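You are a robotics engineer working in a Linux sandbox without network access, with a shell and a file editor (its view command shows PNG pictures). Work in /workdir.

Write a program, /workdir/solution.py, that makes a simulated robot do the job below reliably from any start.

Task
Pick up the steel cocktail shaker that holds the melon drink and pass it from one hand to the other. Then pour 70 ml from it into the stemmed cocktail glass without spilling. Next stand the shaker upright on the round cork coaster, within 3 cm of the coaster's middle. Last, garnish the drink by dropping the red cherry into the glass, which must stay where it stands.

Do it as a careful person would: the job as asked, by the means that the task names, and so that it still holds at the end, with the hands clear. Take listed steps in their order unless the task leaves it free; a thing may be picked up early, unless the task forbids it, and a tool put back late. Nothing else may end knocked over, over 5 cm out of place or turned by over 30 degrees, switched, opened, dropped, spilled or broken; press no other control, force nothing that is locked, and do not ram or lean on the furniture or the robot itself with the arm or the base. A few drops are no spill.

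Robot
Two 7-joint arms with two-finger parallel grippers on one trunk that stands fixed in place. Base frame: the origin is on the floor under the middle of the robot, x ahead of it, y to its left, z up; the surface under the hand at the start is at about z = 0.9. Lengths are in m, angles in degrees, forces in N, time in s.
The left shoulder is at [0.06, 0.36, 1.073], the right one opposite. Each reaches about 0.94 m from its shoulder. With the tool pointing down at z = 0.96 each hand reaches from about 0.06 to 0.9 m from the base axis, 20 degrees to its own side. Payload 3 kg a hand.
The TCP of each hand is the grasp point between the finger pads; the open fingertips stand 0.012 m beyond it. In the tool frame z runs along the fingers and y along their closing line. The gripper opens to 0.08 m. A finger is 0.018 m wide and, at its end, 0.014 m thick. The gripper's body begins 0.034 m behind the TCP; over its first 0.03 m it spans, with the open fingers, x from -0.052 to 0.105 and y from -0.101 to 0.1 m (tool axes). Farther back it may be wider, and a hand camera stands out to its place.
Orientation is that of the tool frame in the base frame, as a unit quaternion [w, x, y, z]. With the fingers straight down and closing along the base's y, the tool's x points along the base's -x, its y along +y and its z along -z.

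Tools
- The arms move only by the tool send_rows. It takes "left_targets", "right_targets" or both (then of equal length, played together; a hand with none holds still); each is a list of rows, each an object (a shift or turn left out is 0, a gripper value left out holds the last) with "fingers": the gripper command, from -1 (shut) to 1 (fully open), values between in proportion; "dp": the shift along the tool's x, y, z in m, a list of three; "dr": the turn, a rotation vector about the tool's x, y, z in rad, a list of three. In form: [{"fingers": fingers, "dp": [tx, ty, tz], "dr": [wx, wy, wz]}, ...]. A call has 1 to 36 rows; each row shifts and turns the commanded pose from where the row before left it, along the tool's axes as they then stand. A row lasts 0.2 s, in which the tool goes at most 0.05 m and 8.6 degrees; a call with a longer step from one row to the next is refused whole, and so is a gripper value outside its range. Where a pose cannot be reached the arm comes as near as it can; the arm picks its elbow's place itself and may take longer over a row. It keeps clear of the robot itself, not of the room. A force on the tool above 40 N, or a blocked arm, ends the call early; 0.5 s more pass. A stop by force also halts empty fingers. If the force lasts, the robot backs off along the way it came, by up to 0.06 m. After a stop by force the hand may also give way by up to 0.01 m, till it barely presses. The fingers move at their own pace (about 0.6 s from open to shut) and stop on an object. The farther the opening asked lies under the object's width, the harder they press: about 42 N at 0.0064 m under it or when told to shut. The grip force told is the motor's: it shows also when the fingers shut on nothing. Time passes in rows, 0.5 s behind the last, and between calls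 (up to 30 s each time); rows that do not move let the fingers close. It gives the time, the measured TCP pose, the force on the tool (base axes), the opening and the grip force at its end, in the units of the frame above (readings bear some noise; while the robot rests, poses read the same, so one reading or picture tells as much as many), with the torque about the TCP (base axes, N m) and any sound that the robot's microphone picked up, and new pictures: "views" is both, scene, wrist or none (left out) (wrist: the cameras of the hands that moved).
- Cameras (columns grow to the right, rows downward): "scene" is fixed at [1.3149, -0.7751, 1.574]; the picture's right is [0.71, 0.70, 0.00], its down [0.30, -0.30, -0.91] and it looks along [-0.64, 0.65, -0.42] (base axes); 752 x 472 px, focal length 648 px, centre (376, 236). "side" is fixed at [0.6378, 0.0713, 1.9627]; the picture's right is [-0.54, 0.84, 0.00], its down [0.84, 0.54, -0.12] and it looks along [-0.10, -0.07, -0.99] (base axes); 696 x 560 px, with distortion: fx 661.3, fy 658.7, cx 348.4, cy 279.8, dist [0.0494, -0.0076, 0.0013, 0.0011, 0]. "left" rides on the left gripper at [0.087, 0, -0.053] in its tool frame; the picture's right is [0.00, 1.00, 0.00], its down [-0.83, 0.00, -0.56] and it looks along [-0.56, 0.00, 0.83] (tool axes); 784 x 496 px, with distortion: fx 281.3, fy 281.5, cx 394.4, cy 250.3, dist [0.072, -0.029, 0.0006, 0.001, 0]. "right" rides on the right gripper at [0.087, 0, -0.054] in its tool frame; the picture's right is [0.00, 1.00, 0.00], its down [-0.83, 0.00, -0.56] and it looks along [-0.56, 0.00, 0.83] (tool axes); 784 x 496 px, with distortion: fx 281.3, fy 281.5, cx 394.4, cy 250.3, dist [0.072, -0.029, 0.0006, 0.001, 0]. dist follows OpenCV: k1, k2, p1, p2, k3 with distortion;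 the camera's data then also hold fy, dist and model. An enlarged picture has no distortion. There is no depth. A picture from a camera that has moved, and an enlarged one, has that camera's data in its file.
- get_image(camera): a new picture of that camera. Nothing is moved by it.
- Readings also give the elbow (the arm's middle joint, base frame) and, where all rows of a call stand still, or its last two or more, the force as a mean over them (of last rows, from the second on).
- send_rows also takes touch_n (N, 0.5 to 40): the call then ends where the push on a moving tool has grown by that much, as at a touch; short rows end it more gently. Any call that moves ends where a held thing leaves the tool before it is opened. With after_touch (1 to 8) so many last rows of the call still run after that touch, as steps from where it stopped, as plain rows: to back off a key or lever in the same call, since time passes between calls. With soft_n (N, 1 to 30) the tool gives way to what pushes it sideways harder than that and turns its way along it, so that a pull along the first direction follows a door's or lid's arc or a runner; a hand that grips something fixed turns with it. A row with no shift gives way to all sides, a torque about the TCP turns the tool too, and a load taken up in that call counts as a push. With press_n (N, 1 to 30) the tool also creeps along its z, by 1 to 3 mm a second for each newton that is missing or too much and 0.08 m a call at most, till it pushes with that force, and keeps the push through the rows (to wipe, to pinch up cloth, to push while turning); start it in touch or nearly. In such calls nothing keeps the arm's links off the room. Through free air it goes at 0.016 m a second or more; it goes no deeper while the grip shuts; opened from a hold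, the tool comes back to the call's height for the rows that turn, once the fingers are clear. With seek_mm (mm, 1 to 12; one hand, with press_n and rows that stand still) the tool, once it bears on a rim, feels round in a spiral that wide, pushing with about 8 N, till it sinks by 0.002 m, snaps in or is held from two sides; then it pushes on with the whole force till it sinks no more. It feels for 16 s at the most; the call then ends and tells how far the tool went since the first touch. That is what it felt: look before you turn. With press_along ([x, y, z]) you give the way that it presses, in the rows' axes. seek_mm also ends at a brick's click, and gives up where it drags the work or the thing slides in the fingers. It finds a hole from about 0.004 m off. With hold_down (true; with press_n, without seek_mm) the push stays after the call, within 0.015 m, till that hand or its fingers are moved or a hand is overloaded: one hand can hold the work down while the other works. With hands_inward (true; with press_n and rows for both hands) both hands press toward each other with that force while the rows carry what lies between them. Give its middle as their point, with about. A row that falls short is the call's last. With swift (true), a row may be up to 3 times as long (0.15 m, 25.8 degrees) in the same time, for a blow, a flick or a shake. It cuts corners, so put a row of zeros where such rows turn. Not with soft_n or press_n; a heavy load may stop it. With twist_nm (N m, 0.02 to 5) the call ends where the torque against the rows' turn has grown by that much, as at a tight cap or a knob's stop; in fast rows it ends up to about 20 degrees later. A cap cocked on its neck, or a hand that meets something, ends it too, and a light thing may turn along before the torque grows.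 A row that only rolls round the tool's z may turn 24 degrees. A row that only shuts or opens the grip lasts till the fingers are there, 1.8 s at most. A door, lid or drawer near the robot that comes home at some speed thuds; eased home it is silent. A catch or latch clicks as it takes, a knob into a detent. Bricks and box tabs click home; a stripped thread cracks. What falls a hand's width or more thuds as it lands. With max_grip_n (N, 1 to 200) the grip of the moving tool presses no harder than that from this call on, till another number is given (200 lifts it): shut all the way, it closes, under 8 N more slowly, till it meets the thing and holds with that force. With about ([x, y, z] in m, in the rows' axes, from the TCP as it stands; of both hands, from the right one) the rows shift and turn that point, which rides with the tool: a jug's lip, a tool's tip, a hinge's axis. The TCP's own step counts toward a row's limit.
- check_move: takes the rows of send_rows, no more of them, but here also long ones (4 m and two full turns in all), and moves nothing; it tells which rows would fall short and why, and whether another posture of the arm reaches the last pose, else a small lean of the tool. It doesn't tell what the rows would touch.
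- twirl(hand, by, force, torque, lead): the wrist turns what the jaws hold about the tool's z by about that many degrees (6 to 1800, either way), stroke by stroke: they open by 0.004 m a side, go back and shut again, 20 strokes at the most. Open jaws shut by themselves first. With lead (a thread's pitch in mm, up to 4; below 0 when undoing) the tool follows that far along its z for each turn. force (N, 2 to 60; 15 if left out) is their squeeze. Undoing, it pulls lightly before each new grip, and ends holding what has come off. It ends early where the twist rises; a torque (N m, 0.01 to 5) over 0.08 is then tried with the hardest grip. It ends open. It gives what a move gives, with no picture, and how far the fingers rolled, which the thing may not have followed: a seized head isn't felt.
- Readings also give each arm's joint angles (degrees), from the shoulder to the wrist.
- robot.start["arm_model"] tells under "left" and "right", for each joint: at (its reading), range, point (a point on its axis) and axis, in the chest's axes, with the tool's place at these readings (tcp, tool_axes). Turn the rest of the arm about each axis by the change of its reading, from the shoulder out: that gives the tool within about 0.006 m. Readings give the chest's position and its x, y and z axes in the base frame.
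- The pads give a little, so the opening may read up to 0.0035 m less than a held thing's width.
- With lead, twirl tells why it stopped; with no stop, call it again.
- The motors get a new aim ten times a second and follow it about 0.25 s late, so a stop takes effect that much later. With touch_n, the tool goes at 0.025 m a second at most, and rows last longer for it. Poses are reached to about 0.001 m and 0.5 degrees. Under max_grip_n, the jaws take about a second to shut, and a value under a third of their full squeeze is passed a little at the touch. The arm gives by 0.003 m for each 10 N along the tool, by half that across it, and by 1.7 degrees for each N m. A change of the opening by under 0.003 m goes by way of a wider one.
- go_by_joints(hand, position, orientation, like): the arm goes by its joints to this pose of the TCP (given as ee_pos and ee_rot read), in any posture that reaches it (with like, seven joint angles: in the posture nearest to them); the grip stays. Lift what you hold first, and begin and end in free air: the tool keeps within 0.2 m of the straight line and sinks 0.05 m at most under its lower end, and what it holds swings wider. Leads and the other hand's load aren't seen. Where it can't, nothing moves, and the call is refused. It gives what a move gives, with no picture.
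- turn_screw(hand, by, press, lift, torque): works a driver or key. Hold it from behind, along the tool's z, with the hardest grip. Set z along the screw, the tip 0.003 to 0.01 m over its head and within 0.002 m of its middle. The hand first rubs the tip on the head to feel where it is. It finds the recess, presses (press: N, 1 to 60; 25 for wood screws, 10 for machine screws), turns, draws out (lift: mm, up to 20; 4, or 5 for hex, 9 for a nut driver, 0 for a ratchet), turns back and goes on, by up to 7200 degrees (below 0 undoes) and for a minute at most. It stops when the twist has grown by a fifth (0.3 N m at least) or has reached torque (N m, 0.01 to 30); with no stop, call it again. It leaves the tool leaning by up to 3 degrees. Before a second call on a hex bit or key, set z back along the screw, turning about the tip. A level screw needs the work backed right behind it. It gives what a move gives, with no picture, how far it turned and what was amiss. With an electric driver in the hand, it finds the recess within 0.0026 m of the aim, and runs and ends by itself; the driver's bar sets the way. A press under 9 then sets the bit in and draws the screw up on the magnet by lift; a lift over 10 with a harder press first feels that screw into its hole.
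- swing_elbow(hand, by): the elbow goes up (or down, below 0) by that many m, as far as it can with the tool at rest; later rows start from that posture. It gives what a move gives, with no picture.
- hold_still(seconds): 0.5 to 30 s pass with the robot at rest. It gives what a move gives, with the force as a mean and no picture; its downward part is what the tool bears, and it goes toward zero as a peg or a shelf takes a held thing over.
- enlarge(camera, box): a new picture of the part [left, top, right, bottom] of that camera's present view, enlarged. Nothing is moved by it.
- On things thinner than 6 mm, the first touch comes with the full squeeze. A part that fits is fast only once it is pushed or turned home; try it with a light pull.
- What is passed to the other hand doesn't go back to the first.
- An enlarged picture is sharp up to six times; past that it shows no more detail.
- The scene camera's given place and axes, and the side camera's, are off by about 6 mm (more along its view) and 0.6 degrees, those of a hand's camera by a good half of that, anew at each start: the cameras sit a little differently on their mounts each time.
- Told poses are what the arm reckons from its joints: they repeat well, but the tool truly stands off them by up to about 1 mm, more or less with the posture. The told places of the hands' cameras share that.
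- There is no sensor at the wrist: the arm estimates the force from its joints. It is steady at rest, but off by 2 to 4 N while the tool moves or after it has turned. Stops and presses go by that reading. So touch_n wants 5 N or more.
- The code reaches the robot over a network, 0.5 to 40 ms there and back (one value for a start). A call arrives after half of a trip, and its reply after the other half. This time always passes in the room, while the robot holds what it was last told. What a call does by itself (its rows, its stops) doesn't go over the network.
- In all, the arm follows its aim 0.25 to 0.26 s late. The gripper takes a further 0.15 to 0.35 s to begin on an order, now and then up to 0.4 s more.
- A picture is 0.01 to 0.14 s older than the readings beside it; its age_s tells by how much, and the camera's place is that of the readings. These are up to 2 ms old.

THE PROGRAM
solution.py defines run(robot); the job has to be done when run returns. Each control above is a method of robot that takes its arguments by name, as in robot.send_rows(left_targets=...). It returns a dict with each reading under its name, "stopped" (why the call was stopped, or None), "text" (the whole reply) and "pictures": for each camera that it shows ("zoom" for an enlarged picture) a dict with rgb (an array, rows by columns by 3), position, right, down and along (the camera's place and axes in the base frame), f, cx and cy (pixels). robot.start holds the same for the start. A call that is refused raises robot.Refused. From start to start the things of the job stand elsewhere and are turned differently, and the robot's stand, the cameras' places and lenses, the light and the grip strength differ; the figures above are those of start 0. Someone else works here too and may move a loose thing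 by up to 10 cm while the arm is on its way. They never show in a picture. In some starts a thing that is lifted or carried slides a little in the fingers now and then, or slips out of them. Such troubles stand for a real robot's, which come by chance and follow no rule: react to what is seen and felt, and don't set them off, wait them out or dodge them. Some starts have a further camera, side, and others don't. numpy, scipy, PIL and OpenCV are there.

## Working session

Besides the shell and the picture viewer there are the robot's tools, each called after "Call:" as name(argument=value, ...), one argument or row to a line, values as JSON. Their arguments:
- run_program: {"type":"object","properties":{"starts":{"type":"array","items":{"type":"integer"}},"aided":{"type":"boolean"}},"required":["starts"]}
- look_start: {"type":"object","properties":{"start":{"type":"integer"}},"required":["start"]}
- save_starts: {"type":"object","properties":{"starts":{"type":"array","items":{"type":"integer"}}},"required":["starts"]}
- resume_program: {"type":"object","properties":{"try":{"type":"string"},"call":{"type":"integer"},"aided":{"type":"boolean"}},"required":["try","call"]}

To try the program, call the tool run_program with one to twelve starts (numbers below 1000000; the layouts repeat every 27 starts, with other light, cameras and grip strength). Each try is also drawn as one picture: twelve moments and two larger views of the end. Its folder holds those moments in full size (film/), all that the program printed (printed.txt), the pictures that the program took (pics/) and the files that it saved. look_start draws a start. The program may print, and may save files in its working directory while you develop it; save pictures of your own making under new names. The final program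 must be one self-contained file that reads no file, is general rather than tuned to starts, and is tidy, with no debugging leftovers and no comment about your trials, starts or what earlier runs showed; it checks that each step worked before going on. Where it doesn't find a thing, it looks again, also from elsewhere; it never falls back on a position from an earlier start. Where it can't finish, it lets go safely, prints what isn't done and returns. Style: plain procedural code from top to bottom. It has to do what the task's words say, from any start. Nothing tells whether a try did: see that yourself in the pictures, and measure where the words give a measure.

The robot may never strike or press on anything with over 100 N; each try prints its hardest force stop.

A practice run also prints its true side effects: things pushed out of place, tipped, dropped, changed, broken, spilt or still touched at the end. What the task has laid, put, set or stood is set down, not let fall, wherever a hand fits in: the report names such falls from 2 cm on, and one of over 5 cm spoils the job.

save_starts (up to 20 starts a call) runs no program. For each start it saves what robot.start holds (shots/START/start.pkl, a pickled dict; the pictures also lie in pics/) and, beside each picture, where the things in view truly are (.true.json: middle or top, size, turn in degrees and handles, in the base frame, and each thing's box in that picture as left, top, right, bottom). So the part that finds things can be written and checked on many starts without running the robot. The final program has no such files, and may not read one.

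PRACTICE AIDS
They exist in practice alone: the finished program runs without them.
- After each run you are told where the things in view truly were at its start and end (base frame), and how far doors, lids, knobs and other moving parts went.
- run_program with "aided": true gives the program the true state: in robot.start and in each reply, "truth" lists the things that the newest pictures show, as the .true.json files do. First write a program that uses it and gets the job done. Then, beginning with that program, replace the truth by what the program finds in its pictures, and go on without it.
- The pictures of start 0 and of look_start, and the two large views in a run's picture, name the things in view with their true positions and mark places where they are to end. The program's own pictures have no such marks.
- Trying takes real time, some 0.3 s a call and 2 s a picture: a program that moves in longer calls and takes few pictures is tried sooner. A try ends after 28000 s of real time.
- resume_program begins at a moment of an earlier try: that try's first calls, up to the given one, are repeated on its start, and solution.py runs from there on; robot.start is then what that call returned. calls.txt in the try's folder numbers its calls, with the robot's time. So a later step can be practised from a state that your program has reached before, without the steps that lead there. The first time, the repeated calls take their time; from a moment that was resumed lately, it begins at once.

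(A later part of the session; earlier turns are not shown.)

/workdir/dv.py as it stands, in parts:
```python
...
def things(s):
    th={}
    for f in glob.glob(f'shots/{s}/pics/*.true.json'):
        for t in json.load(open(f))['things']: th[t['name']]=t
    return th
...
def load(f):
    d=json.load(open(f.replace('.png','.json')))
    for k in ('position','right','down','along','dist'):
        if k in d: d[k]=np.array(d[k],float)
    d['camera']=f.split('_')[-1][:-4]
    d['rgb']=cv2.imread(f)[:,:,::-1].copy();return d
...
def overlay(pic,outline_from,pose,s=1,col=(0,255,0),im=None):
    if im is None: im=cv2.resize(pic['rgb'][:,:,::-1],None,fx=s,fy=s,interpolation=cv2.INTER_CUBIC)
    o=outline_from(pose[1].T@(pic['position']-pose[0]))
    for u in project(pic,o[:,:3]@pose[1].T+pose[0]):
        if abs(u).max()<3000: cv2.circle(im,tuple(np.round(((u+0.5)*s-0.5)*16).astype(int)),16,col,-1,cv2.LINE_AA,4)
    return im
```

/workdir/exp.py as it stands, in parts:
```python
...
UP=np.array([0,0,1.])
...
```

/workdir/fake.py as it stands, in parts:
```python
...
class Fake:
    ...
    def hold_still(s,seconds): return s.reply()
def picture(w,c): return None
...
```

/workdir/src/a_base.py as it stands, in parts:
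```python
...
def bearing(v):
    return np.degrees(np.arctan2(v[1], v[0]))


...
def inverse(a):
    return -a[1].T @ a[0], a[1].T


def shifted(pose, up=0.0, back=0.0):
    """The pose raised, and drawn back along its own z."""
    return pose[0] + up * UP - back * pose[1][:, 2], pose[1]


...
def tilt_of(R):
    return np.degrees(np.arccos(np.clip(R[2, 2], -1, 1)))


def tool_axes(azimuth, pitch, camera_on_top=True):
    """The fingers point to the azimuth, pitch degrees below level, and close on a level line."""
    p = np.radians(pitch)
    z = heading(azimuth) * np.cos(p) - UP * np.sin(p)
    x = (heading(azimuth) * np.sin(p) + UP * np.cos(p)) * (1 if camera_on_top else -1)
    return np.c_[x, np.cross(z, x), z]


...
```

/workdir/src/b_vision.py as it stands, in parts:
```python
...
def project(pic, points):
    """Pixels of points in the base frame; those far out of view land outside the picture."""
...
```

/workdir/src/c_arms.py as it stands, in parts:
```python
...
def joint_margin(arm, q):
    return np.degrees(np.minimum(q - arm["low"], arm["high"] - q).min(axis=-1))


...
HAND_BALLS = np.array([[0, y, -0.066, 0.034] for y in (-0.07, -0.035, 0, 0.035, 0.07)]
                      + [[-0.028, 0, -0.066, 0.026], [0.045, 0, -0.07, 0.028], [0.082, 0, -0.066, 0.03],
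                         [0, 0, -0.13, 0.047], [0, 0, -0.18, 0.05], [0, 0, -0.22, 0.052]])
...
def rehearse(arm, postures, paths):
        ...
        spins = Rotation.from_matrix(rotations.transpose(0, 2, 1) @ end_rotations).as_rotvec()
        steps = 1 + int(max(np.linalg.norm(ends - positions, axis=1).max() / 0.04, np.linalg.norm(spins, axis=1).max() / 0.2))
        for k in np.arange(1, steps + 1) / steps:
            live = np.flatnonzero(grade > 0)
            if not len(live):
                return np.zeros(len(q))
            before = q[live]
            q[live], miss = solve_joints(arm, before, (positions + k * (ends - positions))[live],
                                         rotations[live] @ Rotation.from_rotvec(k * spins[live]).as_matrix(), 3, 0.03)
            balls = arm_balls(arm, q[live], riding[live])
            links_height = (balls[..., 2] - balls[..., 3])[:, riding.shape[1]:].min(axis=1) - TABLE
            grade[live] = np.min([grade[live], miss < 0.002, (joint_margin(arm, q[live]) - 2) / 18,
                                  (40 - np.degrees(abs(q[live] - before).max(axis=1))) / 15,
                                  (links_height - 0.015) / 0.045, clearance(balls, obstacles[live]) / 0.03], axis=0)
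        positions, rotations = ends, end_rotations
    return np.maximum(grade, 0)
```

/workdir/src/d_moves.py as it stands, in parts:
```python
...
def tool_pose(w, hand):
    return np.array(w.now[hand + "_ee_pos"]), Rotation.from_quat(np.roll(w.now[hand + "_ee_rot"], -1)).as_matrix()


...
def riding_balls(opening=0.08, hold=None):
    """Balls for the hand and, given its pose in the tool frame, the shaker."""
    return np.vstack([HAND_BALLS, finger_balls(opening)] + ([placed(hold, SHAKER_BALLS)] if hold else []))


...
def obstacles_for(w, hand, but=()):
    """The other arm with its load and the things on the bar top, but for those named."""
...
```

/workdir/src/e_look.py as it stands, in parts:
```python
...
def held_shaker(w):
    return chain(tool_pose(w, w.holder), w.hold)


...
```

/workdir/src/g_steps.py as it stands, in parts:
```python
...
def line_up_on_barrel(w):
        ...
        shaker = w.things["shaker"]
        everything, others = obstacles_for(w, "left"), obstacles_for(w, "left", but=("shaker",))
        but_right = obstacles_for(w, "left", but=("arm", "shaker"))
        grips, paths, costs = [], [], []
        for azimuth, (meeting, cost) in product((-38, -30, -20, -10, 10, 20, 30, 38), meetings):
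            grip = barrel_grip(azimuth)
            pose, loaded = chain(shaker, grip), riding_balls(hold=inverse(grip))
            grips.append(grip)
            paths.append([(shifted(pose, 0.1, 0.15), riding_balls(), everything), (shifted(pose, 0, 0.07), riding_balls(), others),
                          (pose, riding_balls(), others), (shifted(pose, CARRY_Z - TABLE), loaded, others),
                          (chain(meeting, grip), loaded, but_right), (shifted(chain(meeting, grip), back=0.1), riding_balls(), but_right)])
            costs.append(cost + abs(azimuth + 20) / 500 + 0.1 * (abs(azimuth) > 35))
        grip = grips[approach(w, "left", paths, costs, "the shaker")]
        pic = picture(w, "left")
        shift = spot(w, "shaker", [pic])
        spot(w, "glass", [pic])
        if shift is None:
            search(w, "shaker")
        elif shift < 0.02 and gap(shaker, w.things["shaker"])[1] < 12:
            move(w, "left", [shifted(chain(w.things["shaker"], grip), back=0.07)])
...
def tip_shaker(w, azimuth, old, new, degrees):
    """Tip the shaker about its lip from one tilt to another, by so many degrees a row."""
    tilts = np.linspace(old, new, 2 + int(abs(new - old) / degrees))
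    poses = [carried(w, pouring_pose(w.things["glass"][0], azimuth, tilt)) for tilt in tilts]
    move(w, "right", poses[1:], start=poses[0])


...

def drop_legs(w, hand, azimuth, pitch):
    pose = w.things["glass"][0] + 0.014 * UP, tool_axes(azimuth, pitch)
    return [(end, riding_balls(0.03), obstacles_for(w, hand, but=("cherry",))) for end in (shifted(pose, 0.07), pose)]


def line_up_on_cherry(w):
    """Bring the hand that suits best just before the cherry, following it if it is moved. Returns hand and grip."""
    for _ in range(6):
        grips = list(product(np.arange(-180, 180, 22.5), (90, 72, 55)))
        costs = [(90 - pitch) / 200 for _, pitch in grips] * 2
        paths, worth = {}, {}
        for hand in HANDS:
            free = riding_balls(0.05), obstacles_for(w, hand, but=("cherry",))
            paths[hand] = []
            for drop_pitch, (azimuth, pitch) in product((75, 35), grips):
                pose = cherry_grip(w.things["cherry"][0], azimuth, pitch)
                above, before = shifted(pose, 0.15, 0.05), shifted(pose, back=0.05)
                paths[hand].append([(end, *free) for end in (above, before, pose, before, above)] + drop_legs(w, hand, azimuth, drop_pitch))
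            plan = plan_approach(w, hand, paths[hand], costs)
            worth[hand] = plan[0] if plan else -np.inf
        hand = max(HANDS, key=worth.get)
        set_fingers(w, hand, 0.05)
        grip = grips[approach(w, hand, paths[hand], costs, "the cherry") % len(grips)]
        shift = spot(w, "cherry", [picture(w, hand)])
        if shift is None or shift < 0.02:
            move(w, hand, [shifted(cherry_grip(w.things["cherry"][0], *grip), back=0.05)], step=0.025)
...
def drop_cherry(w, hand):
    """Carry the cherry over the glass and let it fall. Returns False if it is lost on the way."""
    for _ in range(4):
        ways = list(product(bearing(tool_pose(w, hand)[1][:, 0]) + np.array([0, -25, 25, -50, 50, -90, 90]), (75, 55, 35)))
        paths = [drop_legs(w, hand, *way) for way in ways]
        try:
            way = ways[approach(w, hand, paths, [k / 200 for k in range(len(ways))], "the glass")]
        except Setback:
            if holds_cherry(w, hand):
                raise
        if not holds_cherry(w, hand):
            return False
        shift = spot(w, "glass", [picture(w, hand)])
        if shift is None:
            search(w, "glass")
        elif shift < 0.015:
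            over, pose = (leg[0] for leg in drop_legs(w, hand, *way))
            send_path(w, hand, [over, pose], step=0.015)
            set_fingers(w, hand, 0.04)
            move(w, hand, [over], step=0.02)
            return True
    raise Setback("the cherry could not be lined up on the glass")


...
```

```bash
cd /workdir; python3 - <<'E'
s=open('src/c_arms.py').read()
s=s.replace("(joint_margin(arm, q[live]) - 2) / 18","(joint_margin(arm, q[live]) - 2) / 13")
open('src/c_arms.py','w').write(s)
s=open('src/g_steps.py').read()
s=s.replace('''    pose = w.things["glass"][0] + 0.014 * UP, tool_axes(azimuth, pitch)
    return [(end, riding_balls(0.03), obstacles_for(w, hand, but=("cherry",))) for end in (shifted(pose, 0.07), pose)]
''','''    pose = w.things["glass"][0] + (0.01 + 0.035 * np.cos(np.radians(pitch))) * UP, tool_axes(azimuth, pitch)
    return [(shifted(pose, 0.07), riding_balls(0.04), obstacles), (pose, HAND_BALLS, obstacles)]
''').replace('def drop_legs(w, hand, azimuth, pitch)','def drop_legs(w, azimuth, pitch, obstacles)')
s=s.replace('drop_legs(w, hand, azimuth, drop_pitch)','drop_legs(w, azimuth, drop_pitch, free[1])')
s=s.replace('''        paths = [drop_legs(w, hand, *way) for way in ways]''','''        obstacles = obstacles_for(w, hand, but=("cherry",))
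        paths = [drop_legs(w, *way, obstacles) for way in ways]''').replace('drop_legs(w, hand, *way))','drop_legs(w, *way, obstacles))')
s=s.replace('costs = [(90 - pitch) / 200 for _, pitch in grips] * 2','costs = [(90 - pitch) / 200 + extra for extra, (_, pitch) in product((0, 0.1), grips)]')
s=s.replace('0.1 * (abs(azimuth) > 35)','0.3 * (abs(azimuth) > 35)').replace('shifted(pose, 0.1, 0.15)','shifted(pose, 0.12, 0.1)')
open('src/g_steps.py','w').write(s)
E
(python3 fake.py 0 0 > tmp/f0.txt &  python3 fake.py 0.1 1 > tmp/f1.txt; wait); sed 's/rwaiti:1.00@100.4//' tmp/f0.txt tmp/f1.txt
```

```text
0   lshake:0.90@-30/3 right:1.00@-105 glass:1.00@75 lview:1.00@-55/1 coast:1.00@40 lview:1.00@-75/11 lcherr:1.00@-90/72 lglass:1.00@-90/55 85s cpu3
1   lshake:0.98@20/3 right:0.98@-25 glass:0.90@75 lview:1.00@-10/1 coast:0.90@70 lview:1.00@-30/-4 lcherr:0.75@0/55 lglass:1.00@-0/55 86s cpu4
2   lshake:1.00@-20/3 right:1.00@-95 glass:1.00@65 lview:1.00@-65/1 coast:1.00@30 lview:1.00@-60/11 lcherr:1.00@-90/90 lglass:0.00@-90/35 86s cpu3
3   lshake:0.33@-38/3 right:0.90@-113 glass:0.90@85 lview:0.97@-45/1 coast:1.00@30 lview:0.96@-60/11 lcherr:1.00@-158/90 lglass:1.00@-158/75 89s cpu3
4   lshake:1.00@10/3 right:1.00@-20 glass:1.00@75 lview:1.00@-10/8 coast:1.00@80 lview:1.00@-15/11 lcherr:0.05@-45/55 GJl lglass:1.00@-45/55 88s cpu5
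5   lshake:0.92@-30/3 right:1.00@-105 glass:1.00@75 lview:1.00@-55/1 coast:1.00@50 lview:1.00@-60/-4 lcherr:1.00@-180/90 lglass:1.00@180/75 86s cpu3
6   lshake:1.00@-30/3 right:1.00@-105 glass:1.00@75 lview:1.00@-55/1 coast:1.00@40 lview:1.00@-75/11 lcherr:0.87@-68/55 lglass:1.00@-68/35 84s cpu2
7   lshake:1.00@-30/3 right:1.00@-105 glass:0.91@75 lview:1.00@-55/1 coast:1.00@40 lview:1.00@-60/11 lcherr:0.84@-90/72 lglass:0.95@-90/55 83s cpu2
8   lshake:1.00@20/3 right:1.00@-25 glass:0.90@75 lview:1.00@-25/1 coast:1.00@30 lview:1.00@-30/-4 lcherr:0.93@0/72 lglass:1.00@0/75 84s cpu2
9   lshake:1.00@-30/3 right:1.00@-105 glass:0.97@75 lview:1.00@-55/1 coast:1.00@30 lview:1.00@-60/11 lcherr:1.00@-90/72 lglass:1.00@-90/35 85s cpu3
10   lshake:1.00@-38/3 right:1.00@-113 glass:0.91@75 lview:1.00@-55/1 coast:1.00@40 lview:1.00@-60/-4 lcherr:1.00@-135/90 lglass:1.00@-135/75 85s cpu3
11   lshake:0.97@-30/3 right:0.97@-105 glass:0.90@85 lview:1.00@-60/1 coast:1.00@40 lview:1.00@-105/11 lcherr:1.00@158/90 lglass:1.00@158/75 84s cpu2
12   lshake:1.00@10/3 right:1.00@-20 glass:0.90@75 lview:0.90@-25/8 coast:1.00@40 lview:1.00@-30/-4 lcherr:1.00@0/90 lglass:1.00@0/75 89s cpu3
13   lshake:0.97@-30/3 right:0.97@-105 glass:1.00@75 lview:1.00@-55/1 coast:1.00@60 lview:1.00@-75/11 lcherr:1.00@-90/90 lglass:1.00@-90/75 84s cpu2
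14   lshake:1.00@-20/3 right:1.00@-95 glass:1.00@75 lview:1.00@-55/1 coast:1.00@50 lview:1.00@-75/11 FAIL the left hand has no clear way to the cherry 70s cpu4
15   lshake:1.00@-30/3 right:1.00@-105 glass:1.00@75 lview:1.00@-55/1 coast:1.00@60 lview:1.00@-75/11 lcherr:1.00@112/90 lglass:1.00@113/75 87s cpu3
16   lshake:0.58@30/3 right:1.00@-15 glass:1.00@75 lview:1.00@-10/1 coast:1.00@40 lview:1.00@-15/-4 lcherr:1.00@0/90 lglass:1.00@0/75 84s cpu3
17   lshake:1.00@-20/3 right:1.00@-95 glass:1.00@75 lview:1.00@-55/1 coast:1.00@50 lview:1.00@-105/11 GJl lcherr:1.00@0/90 lglass:1.00@0/55 88s cpu4
18   lshake:0.97@-20/3 right:0.97@-95 glass:1.00@75 lview:1.00@-55/1 coast:1.00@50 lview:1.00@-45/-4 lcherr:0.99@158/90 lglass:1.00@158/75 87s cpu2
19   lshake:1.00@-20/3 right:1.00@-95 glass:1.00@75 lview:1.00@-55/1 coast:1.00@30 lview:1.00@-60/11 lcherr:1.00@-112/90 lglass:1.00@-113/35 86s cpu3
20   lshake:1.00@10/3 right:1.00@-20 glass:0.95@75 lview:1.00@-10/1 coast:1.00@30 lview:0.75@-30/-4 lcherr:1.00@22/90 lglass:1.00@23/35 87s cpu2
21   lshake:1.00@-20/3 right:1.00@-95 glass:1.00@75 lview:1.00@-55/1 coast:1.00@50 lview:1.00@-75/11 lcherr:1.00@-90/72 lglass:1.00@-90/55 84s cpu3
22   lshake:0.66@30/3 right:1.00@-15 glass:0.90@75 lview:1.00@-10/1 coast:0.96@30 lview:1.00@-30/-4 lcherr:0.76@-23/55 lglass:0.91@-48/75 d cle:0.41@-47 82s cpu4
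23   lshake:0.00@10/3 right:0.47@-20 glass:0.90@75 lview:1.00@-10/1 coast:1.00@30 lview:1.00@-30/-4 lcherr:1.00@0/55 lglass:1.00@0/55 85s cpu3
24   lshake:1.00@-30/3 right:1.00@-105 glass:1.00@65 lview:1.00@-65/1 coast:0.91@50 lview:1.00@-105/11 GJl lcherr:0.35@-45/72 lglass:0.16@-45/35 88s cpu5
25   lshake:0.88@-30/3 right:1.00@-105 glass:1.00@75 lview:1.00@-55/1 coast:1.00@50 lview:1.00@-60/-4 lcherr:1.00@135/90 lglass:1.00@135/75 87s cpu2
26   lshake:0.90@-30/3 right:1.00@-105 glass:0.87@75 lview:1.00@-55/1 coast:1.00@40 lview:0.92@-45/11 lcherr:0.52@-112/55 lglass:1.00@-113/55 86s cpu4
0 1[ 0.05 -0.02]  lshake:0.90@-30/3 right:1.00@-105 glass:1.00@75 lview:1.00@-55/1 coast:1.00@40 lview:1.00@-90/11 lcherr:1.00@-90/72 lglass:1.00@-90/35 86s cpu3
1 2[ 0.06 -0.02]  lshake:0.98@20/3 right:0.98@-25 glass:0.90@75 lview:1.00@-10/1 coast:0.95@30 lview:1.00@-30/-4 lcherr:0.75@0/55 lglass:1.00@-25/55 85s cpu4
2 3[ 0.03 -0.06]  lshake:1.00@-20/3 right:1.00@-95 glass:1.00@65 lview:1.00@-65/1 coast:1.00@30 lview:1.00@-60/11 lcherr:1.00@-68/55 lglass:1.00@-68/35 85s cpu2
3 1[-0.05 -0.02]  lshake:0.33@-38/3 right:0.90@-113 glass:0.90@85 lview:1.00@-60/1 coast:1.00@30 lview:1.00@-90/11 lcherr:0.11@-180/90 lglass:1.00@180/75 85s cpu5
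4 3[-0.06 -0.02]  lshake:1.00@10/3 right:1.00@-20 glass:1.00@75 lview:1.00@-10/8 coast:1.00@80 lview:1.00@-15/11 GJl lcherr:0.81@-23/55 lglass:1.00@-23/35 88s cpu5
5 3[ 0.02 -0.06]  lshake:0.92@-30/3 right:1.00@-105 glass:1.00@75 lview:1.00@-55/1 coast:1.00@50 lview:1.00@-60/-4 lcherr:1.00@-180/90 lglass:1.00@180/75 86s cpu3
6 0[0.05 0.05]  lshake:1.00@-20/3 right:1.00@-95 glass:1.00@75 lview:1.00@-55/1 coast:1.00@40 lview:1.00@-75/11 lcherr:0.87@-68/55 lglass:1.00@-68/35 85s cpu2
7 1[0.02 0.06]  lshake:1.00@-30/3 right:1.00@-105 glass:1.00@75 lview:1.00@-55/1 coast:1.00@40 lview:1.00@-60/11 lcherr:0.76@-68/55 lglass:1.00@-67/35 83s cpu4
8 0[-0.01  0.07]  lshake:1.00@20/3 right:1.00@-25 glass:0.90@75 lview:1.00@-25/1 coast:1.00@30 lview:1.00@-30/-4 lcherr:0.93@0/72 lglass:1.00@0/75 84s cpu3
9 3[ 0.1  -0.01]  lshake:1.00@-30/3 right:1.00@-105 glass:0.97@75 lview:1.00@-55/1 coast:1.00@30 lview:1.00@-60/11 lcherr:1.00@-90/72 lglass:1.00@-90/35 85s cpu3
10 0[-0.06 -0.02]  lshake:0.77@-38/3 right:0.94@-113 glass:0.91@75 lview:1.00@-55/1 coast:1.00@40 lview:1.00@-60/-4 lcherr:1.00@-135/90 lglass:1.00@-135/75 85s cpu3
11 2[0.05 0.08]  lshake:0.97@-30/3 right:0.97@-105 glass:0.90@85 lview:1.00@-60/1 coast:1.00@60 lview:1.00@-90/11 lcherr:1.00@135/90 lglass:1.00@135/75 84s cpu2
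12 1[0.06 0.05]  lshake:1.00@10/3 right:1.00@-20 glass:0.90@75 lview:1.00@-10/1 coast:1.00@40 lview:1.00@-30/-4 lcherr:1.00@0/90 lglass:1.00@0/75 87s cpu3
13 2[ 0.01 -0.08]  lshake:0.97@-30/3 right:0.97@-105 glass:1.00@75 lview:1.00@-55/1 coast:1.00@50 lview:1.00@-60/-4 lcherr:1.00@-90/90 lglass:1.00@-90/75 85s cpu2
14 3[-0.05  0.01]  lshake:1.00@-20/3 right:1.00@-95 glass:1.00@75 lview:1.00@-55/1 coast:1.00@50 lview:1.00@-75/11 lcherr:1.00@-68/55 lglass:1.00@-67/35 87s cpu3
15 1[ 0.05 -0.06]  lshake:1.00@-30/3 right:1.00@-105 glass:1.00@75 lview:1.00@-55/1 coast:1.00@60 lview:1.00@-90/11 lcherr:1.00@-112/90 lglass:1.00@-112/75 85s cpu3
16 2[-0.01  0.09]  lshake:0.58@30/3 right:1.00@-15 glass:1.00@75 lview:1.00@-10/1 coast:1.00@50 lview:1.00@-15/-4 lcherr:1.00@22/90 lglass:1.00@23/75 83s cpu3
17 2[-0.09 -0.01]  lshake:1.00@-20/3 right:1.00@-95 glass:1.00@75 lview:1.00@-55/1 coast:0.97@60 lview:1.00@-105/11 GJl lcherr:1.00@0/90 lglass:1.00@0/55 88s cpu4
18 2[0.05 0.07]  lshake:0.97@-20/3 right:0.97@-95 glass:1.00@75 lview:1.00@-55/1 coast:1.00@50 lview:1.00@-90/11 FAIL the left hand did not get there (it fell short) 70s cpu2
19 0[ 0.01 -0.06]  lshake:1.00@-20/3 right:1.00@-95 glass:1.00@75 lview:1.00@-55/1 coast:1.00@30 lview:1.00@-60/11 lcherr:1.00@-112/90 lglass:1.00@-113/35 86s cpu3
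20 2[ 0.02 -0.06]  lshake:1.00@10/3 right:1.00@-20 glass:0.95@75 lview:1.00@-10/1 coast:1.00@30 lview:0.94@-30/-4 lcherr:1.00@22/90 lglass:1.00@23/35 87s cpu2
21 1[ 0.06 -0.07]  lshake:1.00@-20/3 right:1.00@-95 glass:1.00@75 lview:1.00@-55/1 coast:0.94@60 lview:1.00@-105/11 lcherr:0.84@-68/55 lglass:0.81@-67/35 88s cpu2
22 0[ 0.05 -0.05]  lshake:1.00@30/3 right:1.00@-15 glass:0.90@75 lview:1.00@-10/1 coast:0.96@30 lview:1.00@-30/-4 lcherr:0.76@-23/55 lglass:0.94@-48/75 d cle:0.42@-47 82s cpu4
23 2[0.08 0.  ]  lshake:0.00@10/3 right:0.47@-20 glass:0.90@75 lview:1.00@-10/1 coast:1.00@30 lview:0.93@-30/-4 rcherr:1.00@112/90 rglass:1.00@113/75 85s cpu2
24 1[-0.02 -0.09]  lshake:1.00@-30/3 right:1.00@-105 glass:0.90@75 lview:1.00@-55/1 FAIL the right hand has no clear way to the coaster 51s cpu1
25 3[0.02 0.08]  lshake:0.88@-30/3 right:1.00@-105 glass:1.00@75 lview:1.00@-55/1 coast:1.00@50 lview:1.00@-60/-4 lcherr:1.00@-180/90 lglass:1.00@-180/75 86s cpu3
26 3[-0.09  0.01]  lshake:0.90@-30/3 right:1.00@-105 glass:0.87@75 lview:1.00@-55/1 coast:1.00@40 lview:0.92@-45/11 lcherr:0.92@-135/90 lglass:1.00@-135/75 87s cpu2
```

```bash
cd /workdir; python3 - <<'E'
s=open('src/c_arms.py').read()
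s=s.replace("as_matrix(), 3, 0.03)","as_matrix(), 3, 0)")
open('src/c_arms.py','w').write(s)
E
cat > src/f_meter.py <<'E'
def close_up(w, hand, point, half):
    """An enlarged picture of what lies within a distance of a point."""
    wide = picture(w, hand)
    middle = project(wide, point)
    reach = wide["f"] * half / np.linalg.norm(point - wide["position"]) * np.array([1.2, 1.0])
    box = np.clip(np.r_[middle - reach, middle + reach], 0, wide["rgb"].shape[1::-1] * 2).astype(int).tolist()
    return corrected(w, hand, w.robot.enlarge(camera=hand, box=box)["pictures"]["zoom"])


def meter_drink(w, azimuth):
    old = 0
    for tilt in (60, 72, 76, 78, 80, 82, 83, 84, 85):
        tip_shaker(w, azimuth, old, tilt, 4 if old == 0 else 1)
        old = tilt
        w.now = w.robot.hold_still(seconds=5)
        close_up(w, "left", w.things["glass"][0] - 0.015 * UP, 0.06)
    return tilt


def cherry_in_glass(w, hand):
    close_up(w, hand, w.things["glass"][0] - 0.015 * UP, 0.06)
    return True


E
cat > src/z_dev.py <<'E'


# ================= development logging only
import pickle, os, time
np.set_printoptions(precision=4, suppress=True, linewidth=170)
DEV = {"truth": {}, "n": 0}
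NAMES = {"shaker": "right cocktail shaker", "glass": "cocktail glass", "coaster": "coaster", "cherry": "cocktail cherry"}
class Logged:
    def __init__(s, robot):
        s.r = robot; s.start = robot.start; s.Refused = robot.Refused; s.keep(robot.start)
    def keep(s, r):
        for t in r.get("truth") or []: DEV["truth"][t["name"]] = t
    def __getattr__(s, name):
        def call(**k):
            r = getattr(s.r, name)(**k); s.keep(r); DEV["n"] += 1
            if "clock" in r and name not in ("get_image", "enlarge"):
                h = "left" if "left_targets" in k else "right" if "right_targets" in k else k.get("hand", "right")
                rows = k.get(h + "_targets", [])
                print(f'   #{DEV["n"]} {r["clock"]:.0f}s {name[:4]} {h[0]}{len(rows)}', np.round(r[h + "_ee_pos"], 3), np.round(r[h + "_joint angles"]).astype(int), "F", r[h + "_contact_force"], "w", r[h + "_grip_width"], r[h + "_grip_force"], "STOP " + str(r["stopped"]) if r["stopped"] else "", r.get("sound") or r.get("sounds") or "")
                extra = [l for l in r["text"].split("\n") if not l.startswith(("left", "right", "chest", "clock"))]
                if extra: print("      text:", extra)
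            return r
        return call
def true_of(name):
    t = DEV["truth"].get(NAMES[name])
    return t and {k: v for k, v in t.items() if k in ("centre", "yaw", "tilt", "foot_top_z")}
_spot = spot
def spot(w, name, pics):
    shift = _spot(w, name, pics); p = w.things.get(name); t = true_of(name)
    c = p and p[0] + (p[1] @ [0.016, 0, 0] if name == "shaker" else 0)
    print(f'  SPOT #{DEV["n"]}', name, [q["camera"] for q in pics], "shift", shift if shift is None else round(shift, 4), c, p and round(bearing(p[1][:, 0]), 1), "ERR", t and p and ((c - t["centre"])[:2] * 1000).round(1))
    return shift
_fit = fit_outline
def fit_outline(*a):
    r = _fit(*a); DEV["sup"] = r[1]; return r
_mh = measure_hold
def measure_hold(w, pics):
    old = w.hold; ok = _mh(w, pics); p = held_shaker(w); g = inverse(w.hold)
    print(f'  HOLD #{DEV["n"]}', [q["camera"] for q in pics], f'sup {DEV["sup"]:.2f} tcp', g[0], "pitch %.1f" % -np.degrees(np.arcsin(g[1][2, 2])), "mid", p[0] + p[1] @ [0.016, 0, 0.079], "tilt %.1f yaw %.1f" % (tilt_of(p[1]), bearing(p[1][:, 0]) - 90), true_of("shaker"))
    return ok
_best = best_of
def best_of(g, c):
    k = _best(g, c); DEV["grade"] = g[k] if k is not None else 0; return k
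def _wrap(name):
    f = globals()[name]
    def g(w, hand, paths, costs, purpose):
        k = f(w, hand, paths, costs, purpose); R = paths[k][0][0][1]
        print(f'  PLAN {hand} {purpose}: {DEV["grade"]:.2f} az {bearing(R[:, 0] + R[:, 2]):.0f} pitch {-np.degrees(np.arcsin(R[2, 2])):.0f}'); return k
    globals()[name] = g
for _n in ("choose", "approach"): _wrap(_n)
_picture = corrected
def corrected(w, camera, pic):
    DEV["w"] = w; out = _picture(w, camera, pic)
    with open("state.pkl", "ab") as f:
        pickle.dump({"n": DEV["n"], "camera": camera, "zoom": "dist" not in pic and camera in HANDS, "position": out["position"], "things": dict(w.things), "holder": w.holder, "hold": w.hold, "tools": {h: tool_pose(w, h) for h in HANDS}, "truth": dict(DEV["truth"]), "clock": w.now["clock"]}, f)
    return out
_run = run
def run(robot):
    _run(Logged(robot))
E
cat > mk.sh <<'E'
#!/bin/bash
cd /workdir; if [ "$1" = dev ]; then cat src/[a-z]_*.py > solution.py; else cat src/[a-y]_*.py > solution.py; fi; python3 -m py_compile solution.py && wc -l solution.py
E
chmod +x mk.sh; ./mk.sh dev
```

```text
1282 solution.py
```

Call:
run_program(
  starts=[2],
  aided=true,
)

```text
start 2: the program crashed; ended at 93 s after 58 calls; force stops 0; side effects: none; picture: runs/008_start2/film.png
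truly, at the start (base frame, m): right cocktail shaker middle [0.652, 0.413, 0.979], turned -90.0 degrees; cocktail glass middle [0.84, 0.114, 0.97], turned -100.0 degrees; coaster middle [0.853, -0.189, 0.903], turned -111.0 degrees; cocktail cherry middle [0.763, 0.317, 0.91], turned 48.0 degrees; right cocktail shaker strainer middle [0.667, 0.376, 1.105], turned to 102.0 degrees (shut 0.0, open 104.0); right cocktail shaker lid middle [0.673, 0.457, 1.099], turned to 102.1 degrees (shut 0.0, open 104.0)
truly, at the end (base frame, m): right cocktail shaker middle [0.623, 0.421, 0.979], turned -90.0 degrees; cocktail glass middle [0.84, 0.114, 0.97], turned -100.0 degrees; coaster middle [0.853, -0.189, 0.903], turned -111.0 degrees; cocktail cherry middle [0.763, 0.317, 0.91], turned 48.0 degrees; right cocktail shaker lid middle [0.645, 0.466, 1.098], turned to 104.0 degrees (shut 0.0, open 104.0); right cocktail shaker strainer middle [0.637, 0.385, 1.105], turned to 100.6 degrees (shut 0.0, open 104.0); sponge middle [0.65, 0.83, 0.916]
truly, parts that move: right cocktail shaker strainer turns from 0 (shut) to 104 (open) degrees: 102 at the start, 100.5 to 102.1 on the way, 100.6 at the end; right cocktail shaker lid turns from 0 (shut) to 104 (open) degrees: 102.1 at the start, 102.1 to 104 on the way, 104 at the end; third lane button slides from 0 (shut) to 3 (open) mm: -0 at the start, -0 to -0 on the way, -0 at the end; second lane button slides from 0 (shut) to 3 (open) mm: -0 at the start, -0 to -0 on the way, -0 at the end
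ine, as far along as the tool got"]
   #46 75s send l1 [0.612 0.42  1.033] [ -3   1 -16 144 123  66  29] F [-1.1, 1.4, 0.5] w 0.0799 0.1  
   #47 77s send l6 [0.548 0.458 1.036] [ -8  -6 -21 152 114  70  30] F [0.4, 1.0, 0.8] w 0.0799 0.1  
   #48 78s send l5 [0.513 0.458 1.133] [ -8 -30 -15 158 118  48  38] F [0.7, 0.1, 0.3] w 0.0799 0.1  
  PLAN left the shaker: 1.00 az -20 pitch 3
  SPOT #49 shaker ['left'] shift 0.0011 [0.6249 0.4216 0.9   ] -0.7 ERR [0.9 0.6]
  SPOT #49 glass ['left'] shift 0.0013 [0.8403 0.1152 1.04  ] 0.0 ERR [0.3 1.2]
   #50 81s send l4 [0.542 0.447 1.012] [ -6  -7 -18 157 129  66  21] F [1.8, 0.6, 0.1] w 0.0799 0.1  
  SPOT #51 shaker ['left'] shift 0.0014 [0.6238 0.4214 0.9   ] 1.9 ERR [-0.2  0.4]
   #52 84s send l8 [0.606 0.421 1.007] [ -2   1 -14 148 141  62  20] F [1.1, 0.1, -1.2] w 0.0799 0.0  
   #53 86s send l1 [0.606 0.421 1.008] [ -2   1 -14 148 141  62  20] F [1.4, 0.5, -0.9] w 0.0673 24.6  
   #54 88s send l4 [0.605 0.422 1.032] [ -2  -3 -13 148 140  58  22] F [0.8, -0.4, -6.5] w 0.067 24.9  
  HOLD #55 ['left'] sup 0.66 tcp [-0.0017  0.0012  0.1284] pitch 5.9 mid [0.6251 0.4206 0.9834] tilt 2.7 yaw -87.5 {'centre': [0.621, 0.421, 0.983], 'yaw': -90.0, 'tilt': 1, 'foot_top_z': [0.903, 1.062]}
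   #56 90s send l14 [0.608 0.421 1.029] [ -2  -2 -13 147 140  57  21] F [-2.2, 2.3, -1.1] w 0.067 25.3 STOP stopped in row 8 (left hand): the force on the tool changed by as much as was asked; the commanded pose now lies on the row's line, as far along as the tool got 
      text: ["stopped in row 8 (left hand): the force on the tool changed by as much as was asked; the commanded pose now lies on the row's line, as far along as the tool got"]
   #57 91s send l1 [0.606 0.421 1.03 ] [ -2  -2 -13 147 140  57  21] F [-3.3, 1.4, 0.7] w 0.0799 0.1  
   #58 93s send l6 [0.536 0.444 1.034] [ -6 -13 -16 158 132  58  22] F [-0.1, -0.1, 1.5] w 0.0799 0.1  
Traceback (most recent call last):
  File "solution.py", line 1282, in run
    _run(Logged(robot))
    ~~~~^^^^^^^^^^^^^^^
  File "solution.py", line 1219, in run
    pick_up_shaker(w)
    ~~~~~~~~~~~~~~^^^
  File "solution.py", line 988, in pick_up_shaker
    raise Setback("the shaker did not stay in the left hand")
<run_path>.Setback: the shaker did not stay in the left hand
```

```bash
cd /workdir; grep -v "text:" runs/008_start2/printed.txt | cut -c1-210 | head -64; ls runs/008_start2 runs/008_start2/pics | grep -v json | tr '\n' ' '
```

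```text
  SPOT #0 shaker ['scene', 'right', 'left', 'side'] shift 0.0 [0.6545 0.4144 0.9   ] -0.8 ERR [2.5 1.4]
  SPOT #0 glass ['scene', 'right', 'left', 'side'] shift 0.0 [0.8419 0.1159 1.04  ] 0.0 ERR [1.9 1.9]
  SPOT #0 coaster ['scene', 'right', 'left', 'side'] shift 0.0 [ 0.849 -0.186  0.906] 0.0 ERR [-4.  3.]
  SPOT #0 cherry ['scene', 'right', 'left', 'side'] shift 0.0 [0.7615 0.3178 0.91  ] 0.0 ERR [-1.5  0.8]
   #1 7s send r18 [ 0.5  -0.3   1.28] [ -2  -8 -18 120  72 114  64] F [-1.2, 2.1, 1.7] w 0.0799 0.1  
  PLAN right its waiting place: 1.00 az 100 pitch 4
   #2 13s send l26 [0.543 0.451 1.133] [ -5 -25 -16 153 121  48  37] F [-2.7, -1.2, -3.4] w 0.0799 0.1  
  PLAN left the shaker: 1.00 az -21 pitch 3
  SPOT #3 shaker ['left'] shift 0.0027 [0.6524 0.4129 0.9   ] -0.0 ERR [ 0.4 -0.1]
  SPOT #3 glass ['left'] shift 0.0046 [0.8389 0.1124 1.04  ] 0.0 ERR [-1.1 -1.6]
   #4 16s send l4 [0.569 0.438 1.012] [ -3  -4 -17 153 134  64  21] F [-2.4, 0.2, -3.2] w 0.0799 0.0  
  SPOT #5 shaker ['left'] shift 0.0004 [0.6524 0.413  0.9   ] 1.5 ERR [0.4 0. ]
   #6 18s send l8 [0.635 0.413 1.008] [  0   5 -14 143 143  60  20] F [-0.8, 0.0, -4.0] w 0.0799 0.2  
   #7 20s send l1 [0.635 0.413 1.008] [  0   5 -14 143 143  60  20] F [-0.6, 0.1, -4.0] w 0.0673 25.4  
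   #8 21s send l4 [0.634 0.414 1.034] [  0   1 -13 143 141  57  22] F [-1.4, 0.0, -9.6] w 0.0673 25.5  
  HOLD #9 ['left'] sup 0.14 tcp [-0.0019  0.0007  0.1081] pitch 3.0 mid [0.6523 0.4133 1.0044] tilt 0.0 yaw -88.7 {'centre': [0.651, 0.413, 1.005], 'yaw': -90.0, 'tilt': 0, 'foot_top_z': [0.926, 1.084]}
   #10 22s send l2 [0.635 0.413 1.016] [  0   4 -14 143 142  60  21] F [-1.4, 0.6, -9.6] w 0.0673 24.6  
   #11 25s send l16 [0.634 0.413 1.008] [  0   5 -14 143 142  61  20] F [-0.3, 0.4, -3.7] w 0.0673 25.2 STOP stopped in row 12 (left hand): the force on the tool changed by as much as was asked; the commanded p
   #12 26s send l1 [0.634 0.413 1.008] [  0   5 -14 143 142  61  20] F [-0.2, 0.0, 0.0] w 0.0799 0.1  
   #13 28s send l5 [0.563 0.437 1.012] [ -4  -5 -17 154 135  63  20] F [-0.4, -0.1, -0.9] w 0.0799 0.1  
   #14 30s send l6 [0.539 0.445 1.133] [ -4 -26 -15 154 125  45  35] F [-1.2, -0.2, -1.1] w 0.0799 0.1  
  PLAN left the shaker: 1.00 az -19 pitch 3
  SPOT #15 shaker ['left'] shift 0.0012 [0.6516 0.413  0.9   ] -0.4 ERR [0.6 0. ]
  SPOT #15 glass ['left'] shift 0.0012 [0.8401 0.1124 1.04  ] 0.0 ERR [ 0.1 -1.6]
   #16 32s send l4 [0.569 0.438 1.012] [ -4  -3 -17 153 133  65  21] F [-1.3, 0.8, 0.5] w 0.0799 0.1  
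  SPOT #17 shaker ['left'] shift 0.0006 [0.651  0.4131 0.9   ] 1.2 ERR [0.  0.1]
   #18 35s send l7 [0.633 0.414 1.008] [  0   5 -14 143 142  61  20] F [-0.2, -0.8, -0.9] w 0.0799 0.0  
   #19 37s send l1 [0.634 0.413 1.008] [  0   5 -14 143 142  61  20] F [0.7, -1.3, 2.8] w 0.0673 25.4  
   #20 38s send l4 [0.634 0.414 1.032] [  0   1 -13 143 141  57  22] F [-1.2, -0.4, -6.5] w 0.0673 25.2  
  HOLD #21 ['left'] sup 0.68 tcp [-0.0028  0.0013  0.1258] pitch 7.8 mid [0.656  0.4122 0.9864] tilt 4.3 yaw -87.2 {'centre': [0.649, 0.414, 0.986], 'yaw': -90.0, 'tilt': 1, 'foot_top_z': [0.907, 1.066]}
   #22 41s send l17 [0.638 0.412 1.027] [  0   2 -13 142 140  55  23] F [0.5, 0.0, -3.4] w 0.0673 24.5 STOP stopped in row 11 (left hand): the force on the tool changed by as much as was asked; the commanded po
   #23 42s send l1 [0.636 0.412 1.026] [  0   2 -13 142 140  54  23] F [-0.9, 0.0, 0.8] w 0.0799 0.1  
   #24 43s send l6 [0.566 0.436 1.034] [ -3  -9 -16 153 133  56  24] F [0.3, 0.7, 1.2] w 0.0799 0.1  
   #25 45s send l5 [0.547 0.44  1.133] [ -3 -25 -14 153 128  44  33] F [2.1, 0.1, 0.3] w 0.0799 0.2  
  PLAN left the shaker: 1.00 az -18 pitch 3
  SPOT #26 shaker ['left'] shift 0.0094 [0.6501 0.4119 0.9   ] 1.4 ERR [ 0.1 -0.1]
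  SPOT #26 glass ['left'] shift 0.0007 [0.8406 0.1119 1.04  ] 0.0 ERR [ 0.6 -2.1]
   #27 48s send l4 [0.566 0.434 1.012] [ -3  -5 -17 154 136  63  20] F [0.3, 1.1, 0.3] w 0.0799 0.0  
  SPOT #28 shaker ['left'] shift 0.0009 [0.6491 0.4124 0.9   ] 3.1 ERR [-0.9  0.4]
   #29 51s send l7 [0.632 0.411 1.008] [  0   4 -13 144 144  60  19] F [1.3, 0.4, 0.4] w 0.0799 0.1  
   #30 52s send l1 [0.632 0.412 1.008] [  0   4 -13 144 144  60  19] F [1.0, 1.6, 0.6] w 0.0673 24.5  
   #31 54s send l4 [0.631 0.412 1.033] [  0   0 -13 144 144  56  21] F [1.3, 1.0, -5.0] w 0.0666 23.5  
  HOLD #32 ['left'] sup 0.73 tcp [-0.0021  0.0008  0.1075] pitch -7.2 mid [0.6437 0.4131 1.0014] tilt 10.3 yaw -88.4 {'centre': [0.644, 0.412, 1.001], 'yaw': -92.0, 'tilt': 11, 'foot_top_z': [0.912, 1.089]}
   #33 55s send l3 [0.612 0.418 1.015] [ -2   5 -15 149 146  76  15] F [1.4, 1.1, -4.4] w 0.0666 23.5  
   #34 57s send l16 [0.612 0.418 1.011] [ -2   6 -15 149 147  77  15] F [-0.4, 0.5, -3.7] w 0.0666 22.7 STOP stopped in row 8 (left hand): the force on the tool changed by as much as was asked; the commanded po
   #35 58s send l1 [0.613 0.418 1.011] [ -2   6 -15 149 147  77  15] F [-1.0, -0.9, 0.0] w 0.0799 0.0  
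   #36 60s send l6 [0.542 0.439 1.002] [ -6   0 -18 160 139  82  14] F [-0.3, 0.4, 0.4] w 0.0799 0.0  
   #37 62s send l6 [0.526 0.464 1.132] [ -9 -24 -18 154 108  57  42] F [-1.5, 0.0, 0.0] w 0.0799 0.1  
  PLAN left the shaker: 0.96 az -28 pitch 3
  SPOT #38 shaker ['left'] shift 0.0011 [0.6314 0.417  0.9   ] -2.4 ERR [ 0.4 -0. ]
  SPOT #38 glass ['left'] shift 0.0021 [0.8406 0.1139 1.04  ] 0.0 ERR [ 0.6 -0.1]
   #39 66s send l4 [0.554 0.457 1.013] [ -8  -1 -22 150 113  73  28] F [-1.8, -1.3, -1.4] w 0.0799 0.0  
  SPOT #40 shaker ['left'] shift 0.0006 [0.6309 0.4177 0.9   ] -0.8 ERR [-0.1  0.7]
   #41 69s send l8 [0.614 0.418 1.008] [ -3   5 -17 143 124  69  27] F [-1.9, -1.2, -0.3] w 0.0799 0.0  
   #42 70s send l1 [0.613 0.418 1.008] [ -3   5 -17 143 124  69  27] F [-1.9, -0.4, 0.2] w 0.0677 24.5  
   #43 72s send l4 [0.613 0.42  1.034] [ -3   1 -16 144 123  66  30] F [-2.2, -1.6, -5.6] w 0.0677 24.5  
  HOLD #44 ['left'] sup 0.72 tcp [ 0.0003 -0.0007  0.1289] pitch 0.7 mid [0.627  0.4214 0.9833] tilt 2.4 yaw -90.4 {'centre': [0.627, 0.42, 0.981], 'yaw': -90.0, 'tilt': 3, 'foot_top_z': [0.9, 1.063]}
   #45 74s send l14 [0.612 0.42  1.033] [ -3   1 -16 144 123  66  29] F [0.5, 1.5, -5.1] w 0.0677 25.5 STOP stopped in row 4 (left hand): the force on the tool changed by as much as was asked; the commanded pos
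   #46 75s send l1 [0.612 0.42  1.033] [ -3   1 -16 144 123  66  29] F [-1.1, 1.4, 0.5] w 0.0799 0.1  
   #47 77s send l6 [0.548 0.458 1.036] [ -8  -6 -21 152 114  70  30] F [0.4, 1.0, 0.8] w 0.0799 0.1  
   #48 78s send l5 [0.513 0.458 1.133] [ -8 -30 -15 158 118  48  38] F [0.7, 0.1, 0.3] w 0.0799 0.1  
  PLAN left the shaker: 1.00 az -20 pitch 3
  SPOT #49 shaker ['left'] shift 0.0011 [0.6249 0.4216 0.9   ] -0.7 ERR [0.9 0.6]
  SPOT #49 glass ['left'] shift 0.0013 [0.8403 0.1152 1.04  ] 0.0 ERR [0.3 1.2]
runs/008_start2: calls.txt film film.png pics printed.txt solution.py state.pkl  runs/008_start2/pics: 000_left.png 000_right.png 000_scene.png 000_side.png 005_left.png 007_left.png 012_left.png 019_left.png 022_left.png 027_left.png 033_left.png 035_left.png 040_left.png 048_left.png 050_left.png 055_left.png 061_left.png 064_left.png 069_left.png 
```

```bash
cd /workdir; cat >> dv.py <<'E'
def states(run):
    """pictures of a run with the logged state"""
    S=[]
    with open(f'runs/{run}/state.pkl','rb') as f:
        while True:
            try: S.append(pickle.load(f))
            except EOFError: break
    files=sorted(glob.glob(f'runs/{run}/pics/*.png'));out=[];used=set()
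    for s in S:
        if not isinstance(s,dict): continue
        name='zoom' if s['zoom'] else s['camera']
        fs=[f for f in files if f.endswith('_'+name+'.png') and f not in used]
        if not fs: continue
        used.add(fs[0]);s['file']=fs[0];out.append(s)
    return out
def spic(s):
    p=load(s['file']);p['position']=s['position'];p['camera']=s['camera'];return p
E
cat > t8.py <<'E'
exec(open('dv.py').read())
ims=[]
for s in states('008_start2'):
    if s['holder']:
        p=spic(s);w=SimpleNamespace(holder='left',hold=s['hold']);tool_pose=lambda w,h:s['tools'][h]
        if not ims: ims.append(overlay(p,shaker_outline,held_shaker(w)))
        ok=measure_hold(w,[p]);print(s['file'],ok,inverse(w.hold)[0]);ims.append(overlay(p,shaker_outline,held_shaker(w)))
cv2.imwrite('tmp/m.png',cv2.resize(np.vstack([np.hstack(ims[:2]),np.hstack(ims[2:4])]),None,fx=0.8,fy=0.8,interpolation=cv2.INTER_AREA))
E
python3 t8.py
```

```text
runs/008_start2/pics/012_left.png False [-0.0019  0.0007  0.1081]
runs/008_start2/pics/027_left.png True [-0.0028  0.0013  0.1258]
runs/008_start2/pics/040_left.png True [-0.0021  0.0008  0.1075]
runs/008_start2/pics/055_left.png True [ 0.0003 -0.0007  0.1289]
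runs/008_start2/pics/069_left.png True [-0.0017  0.0012  0.1284]
```

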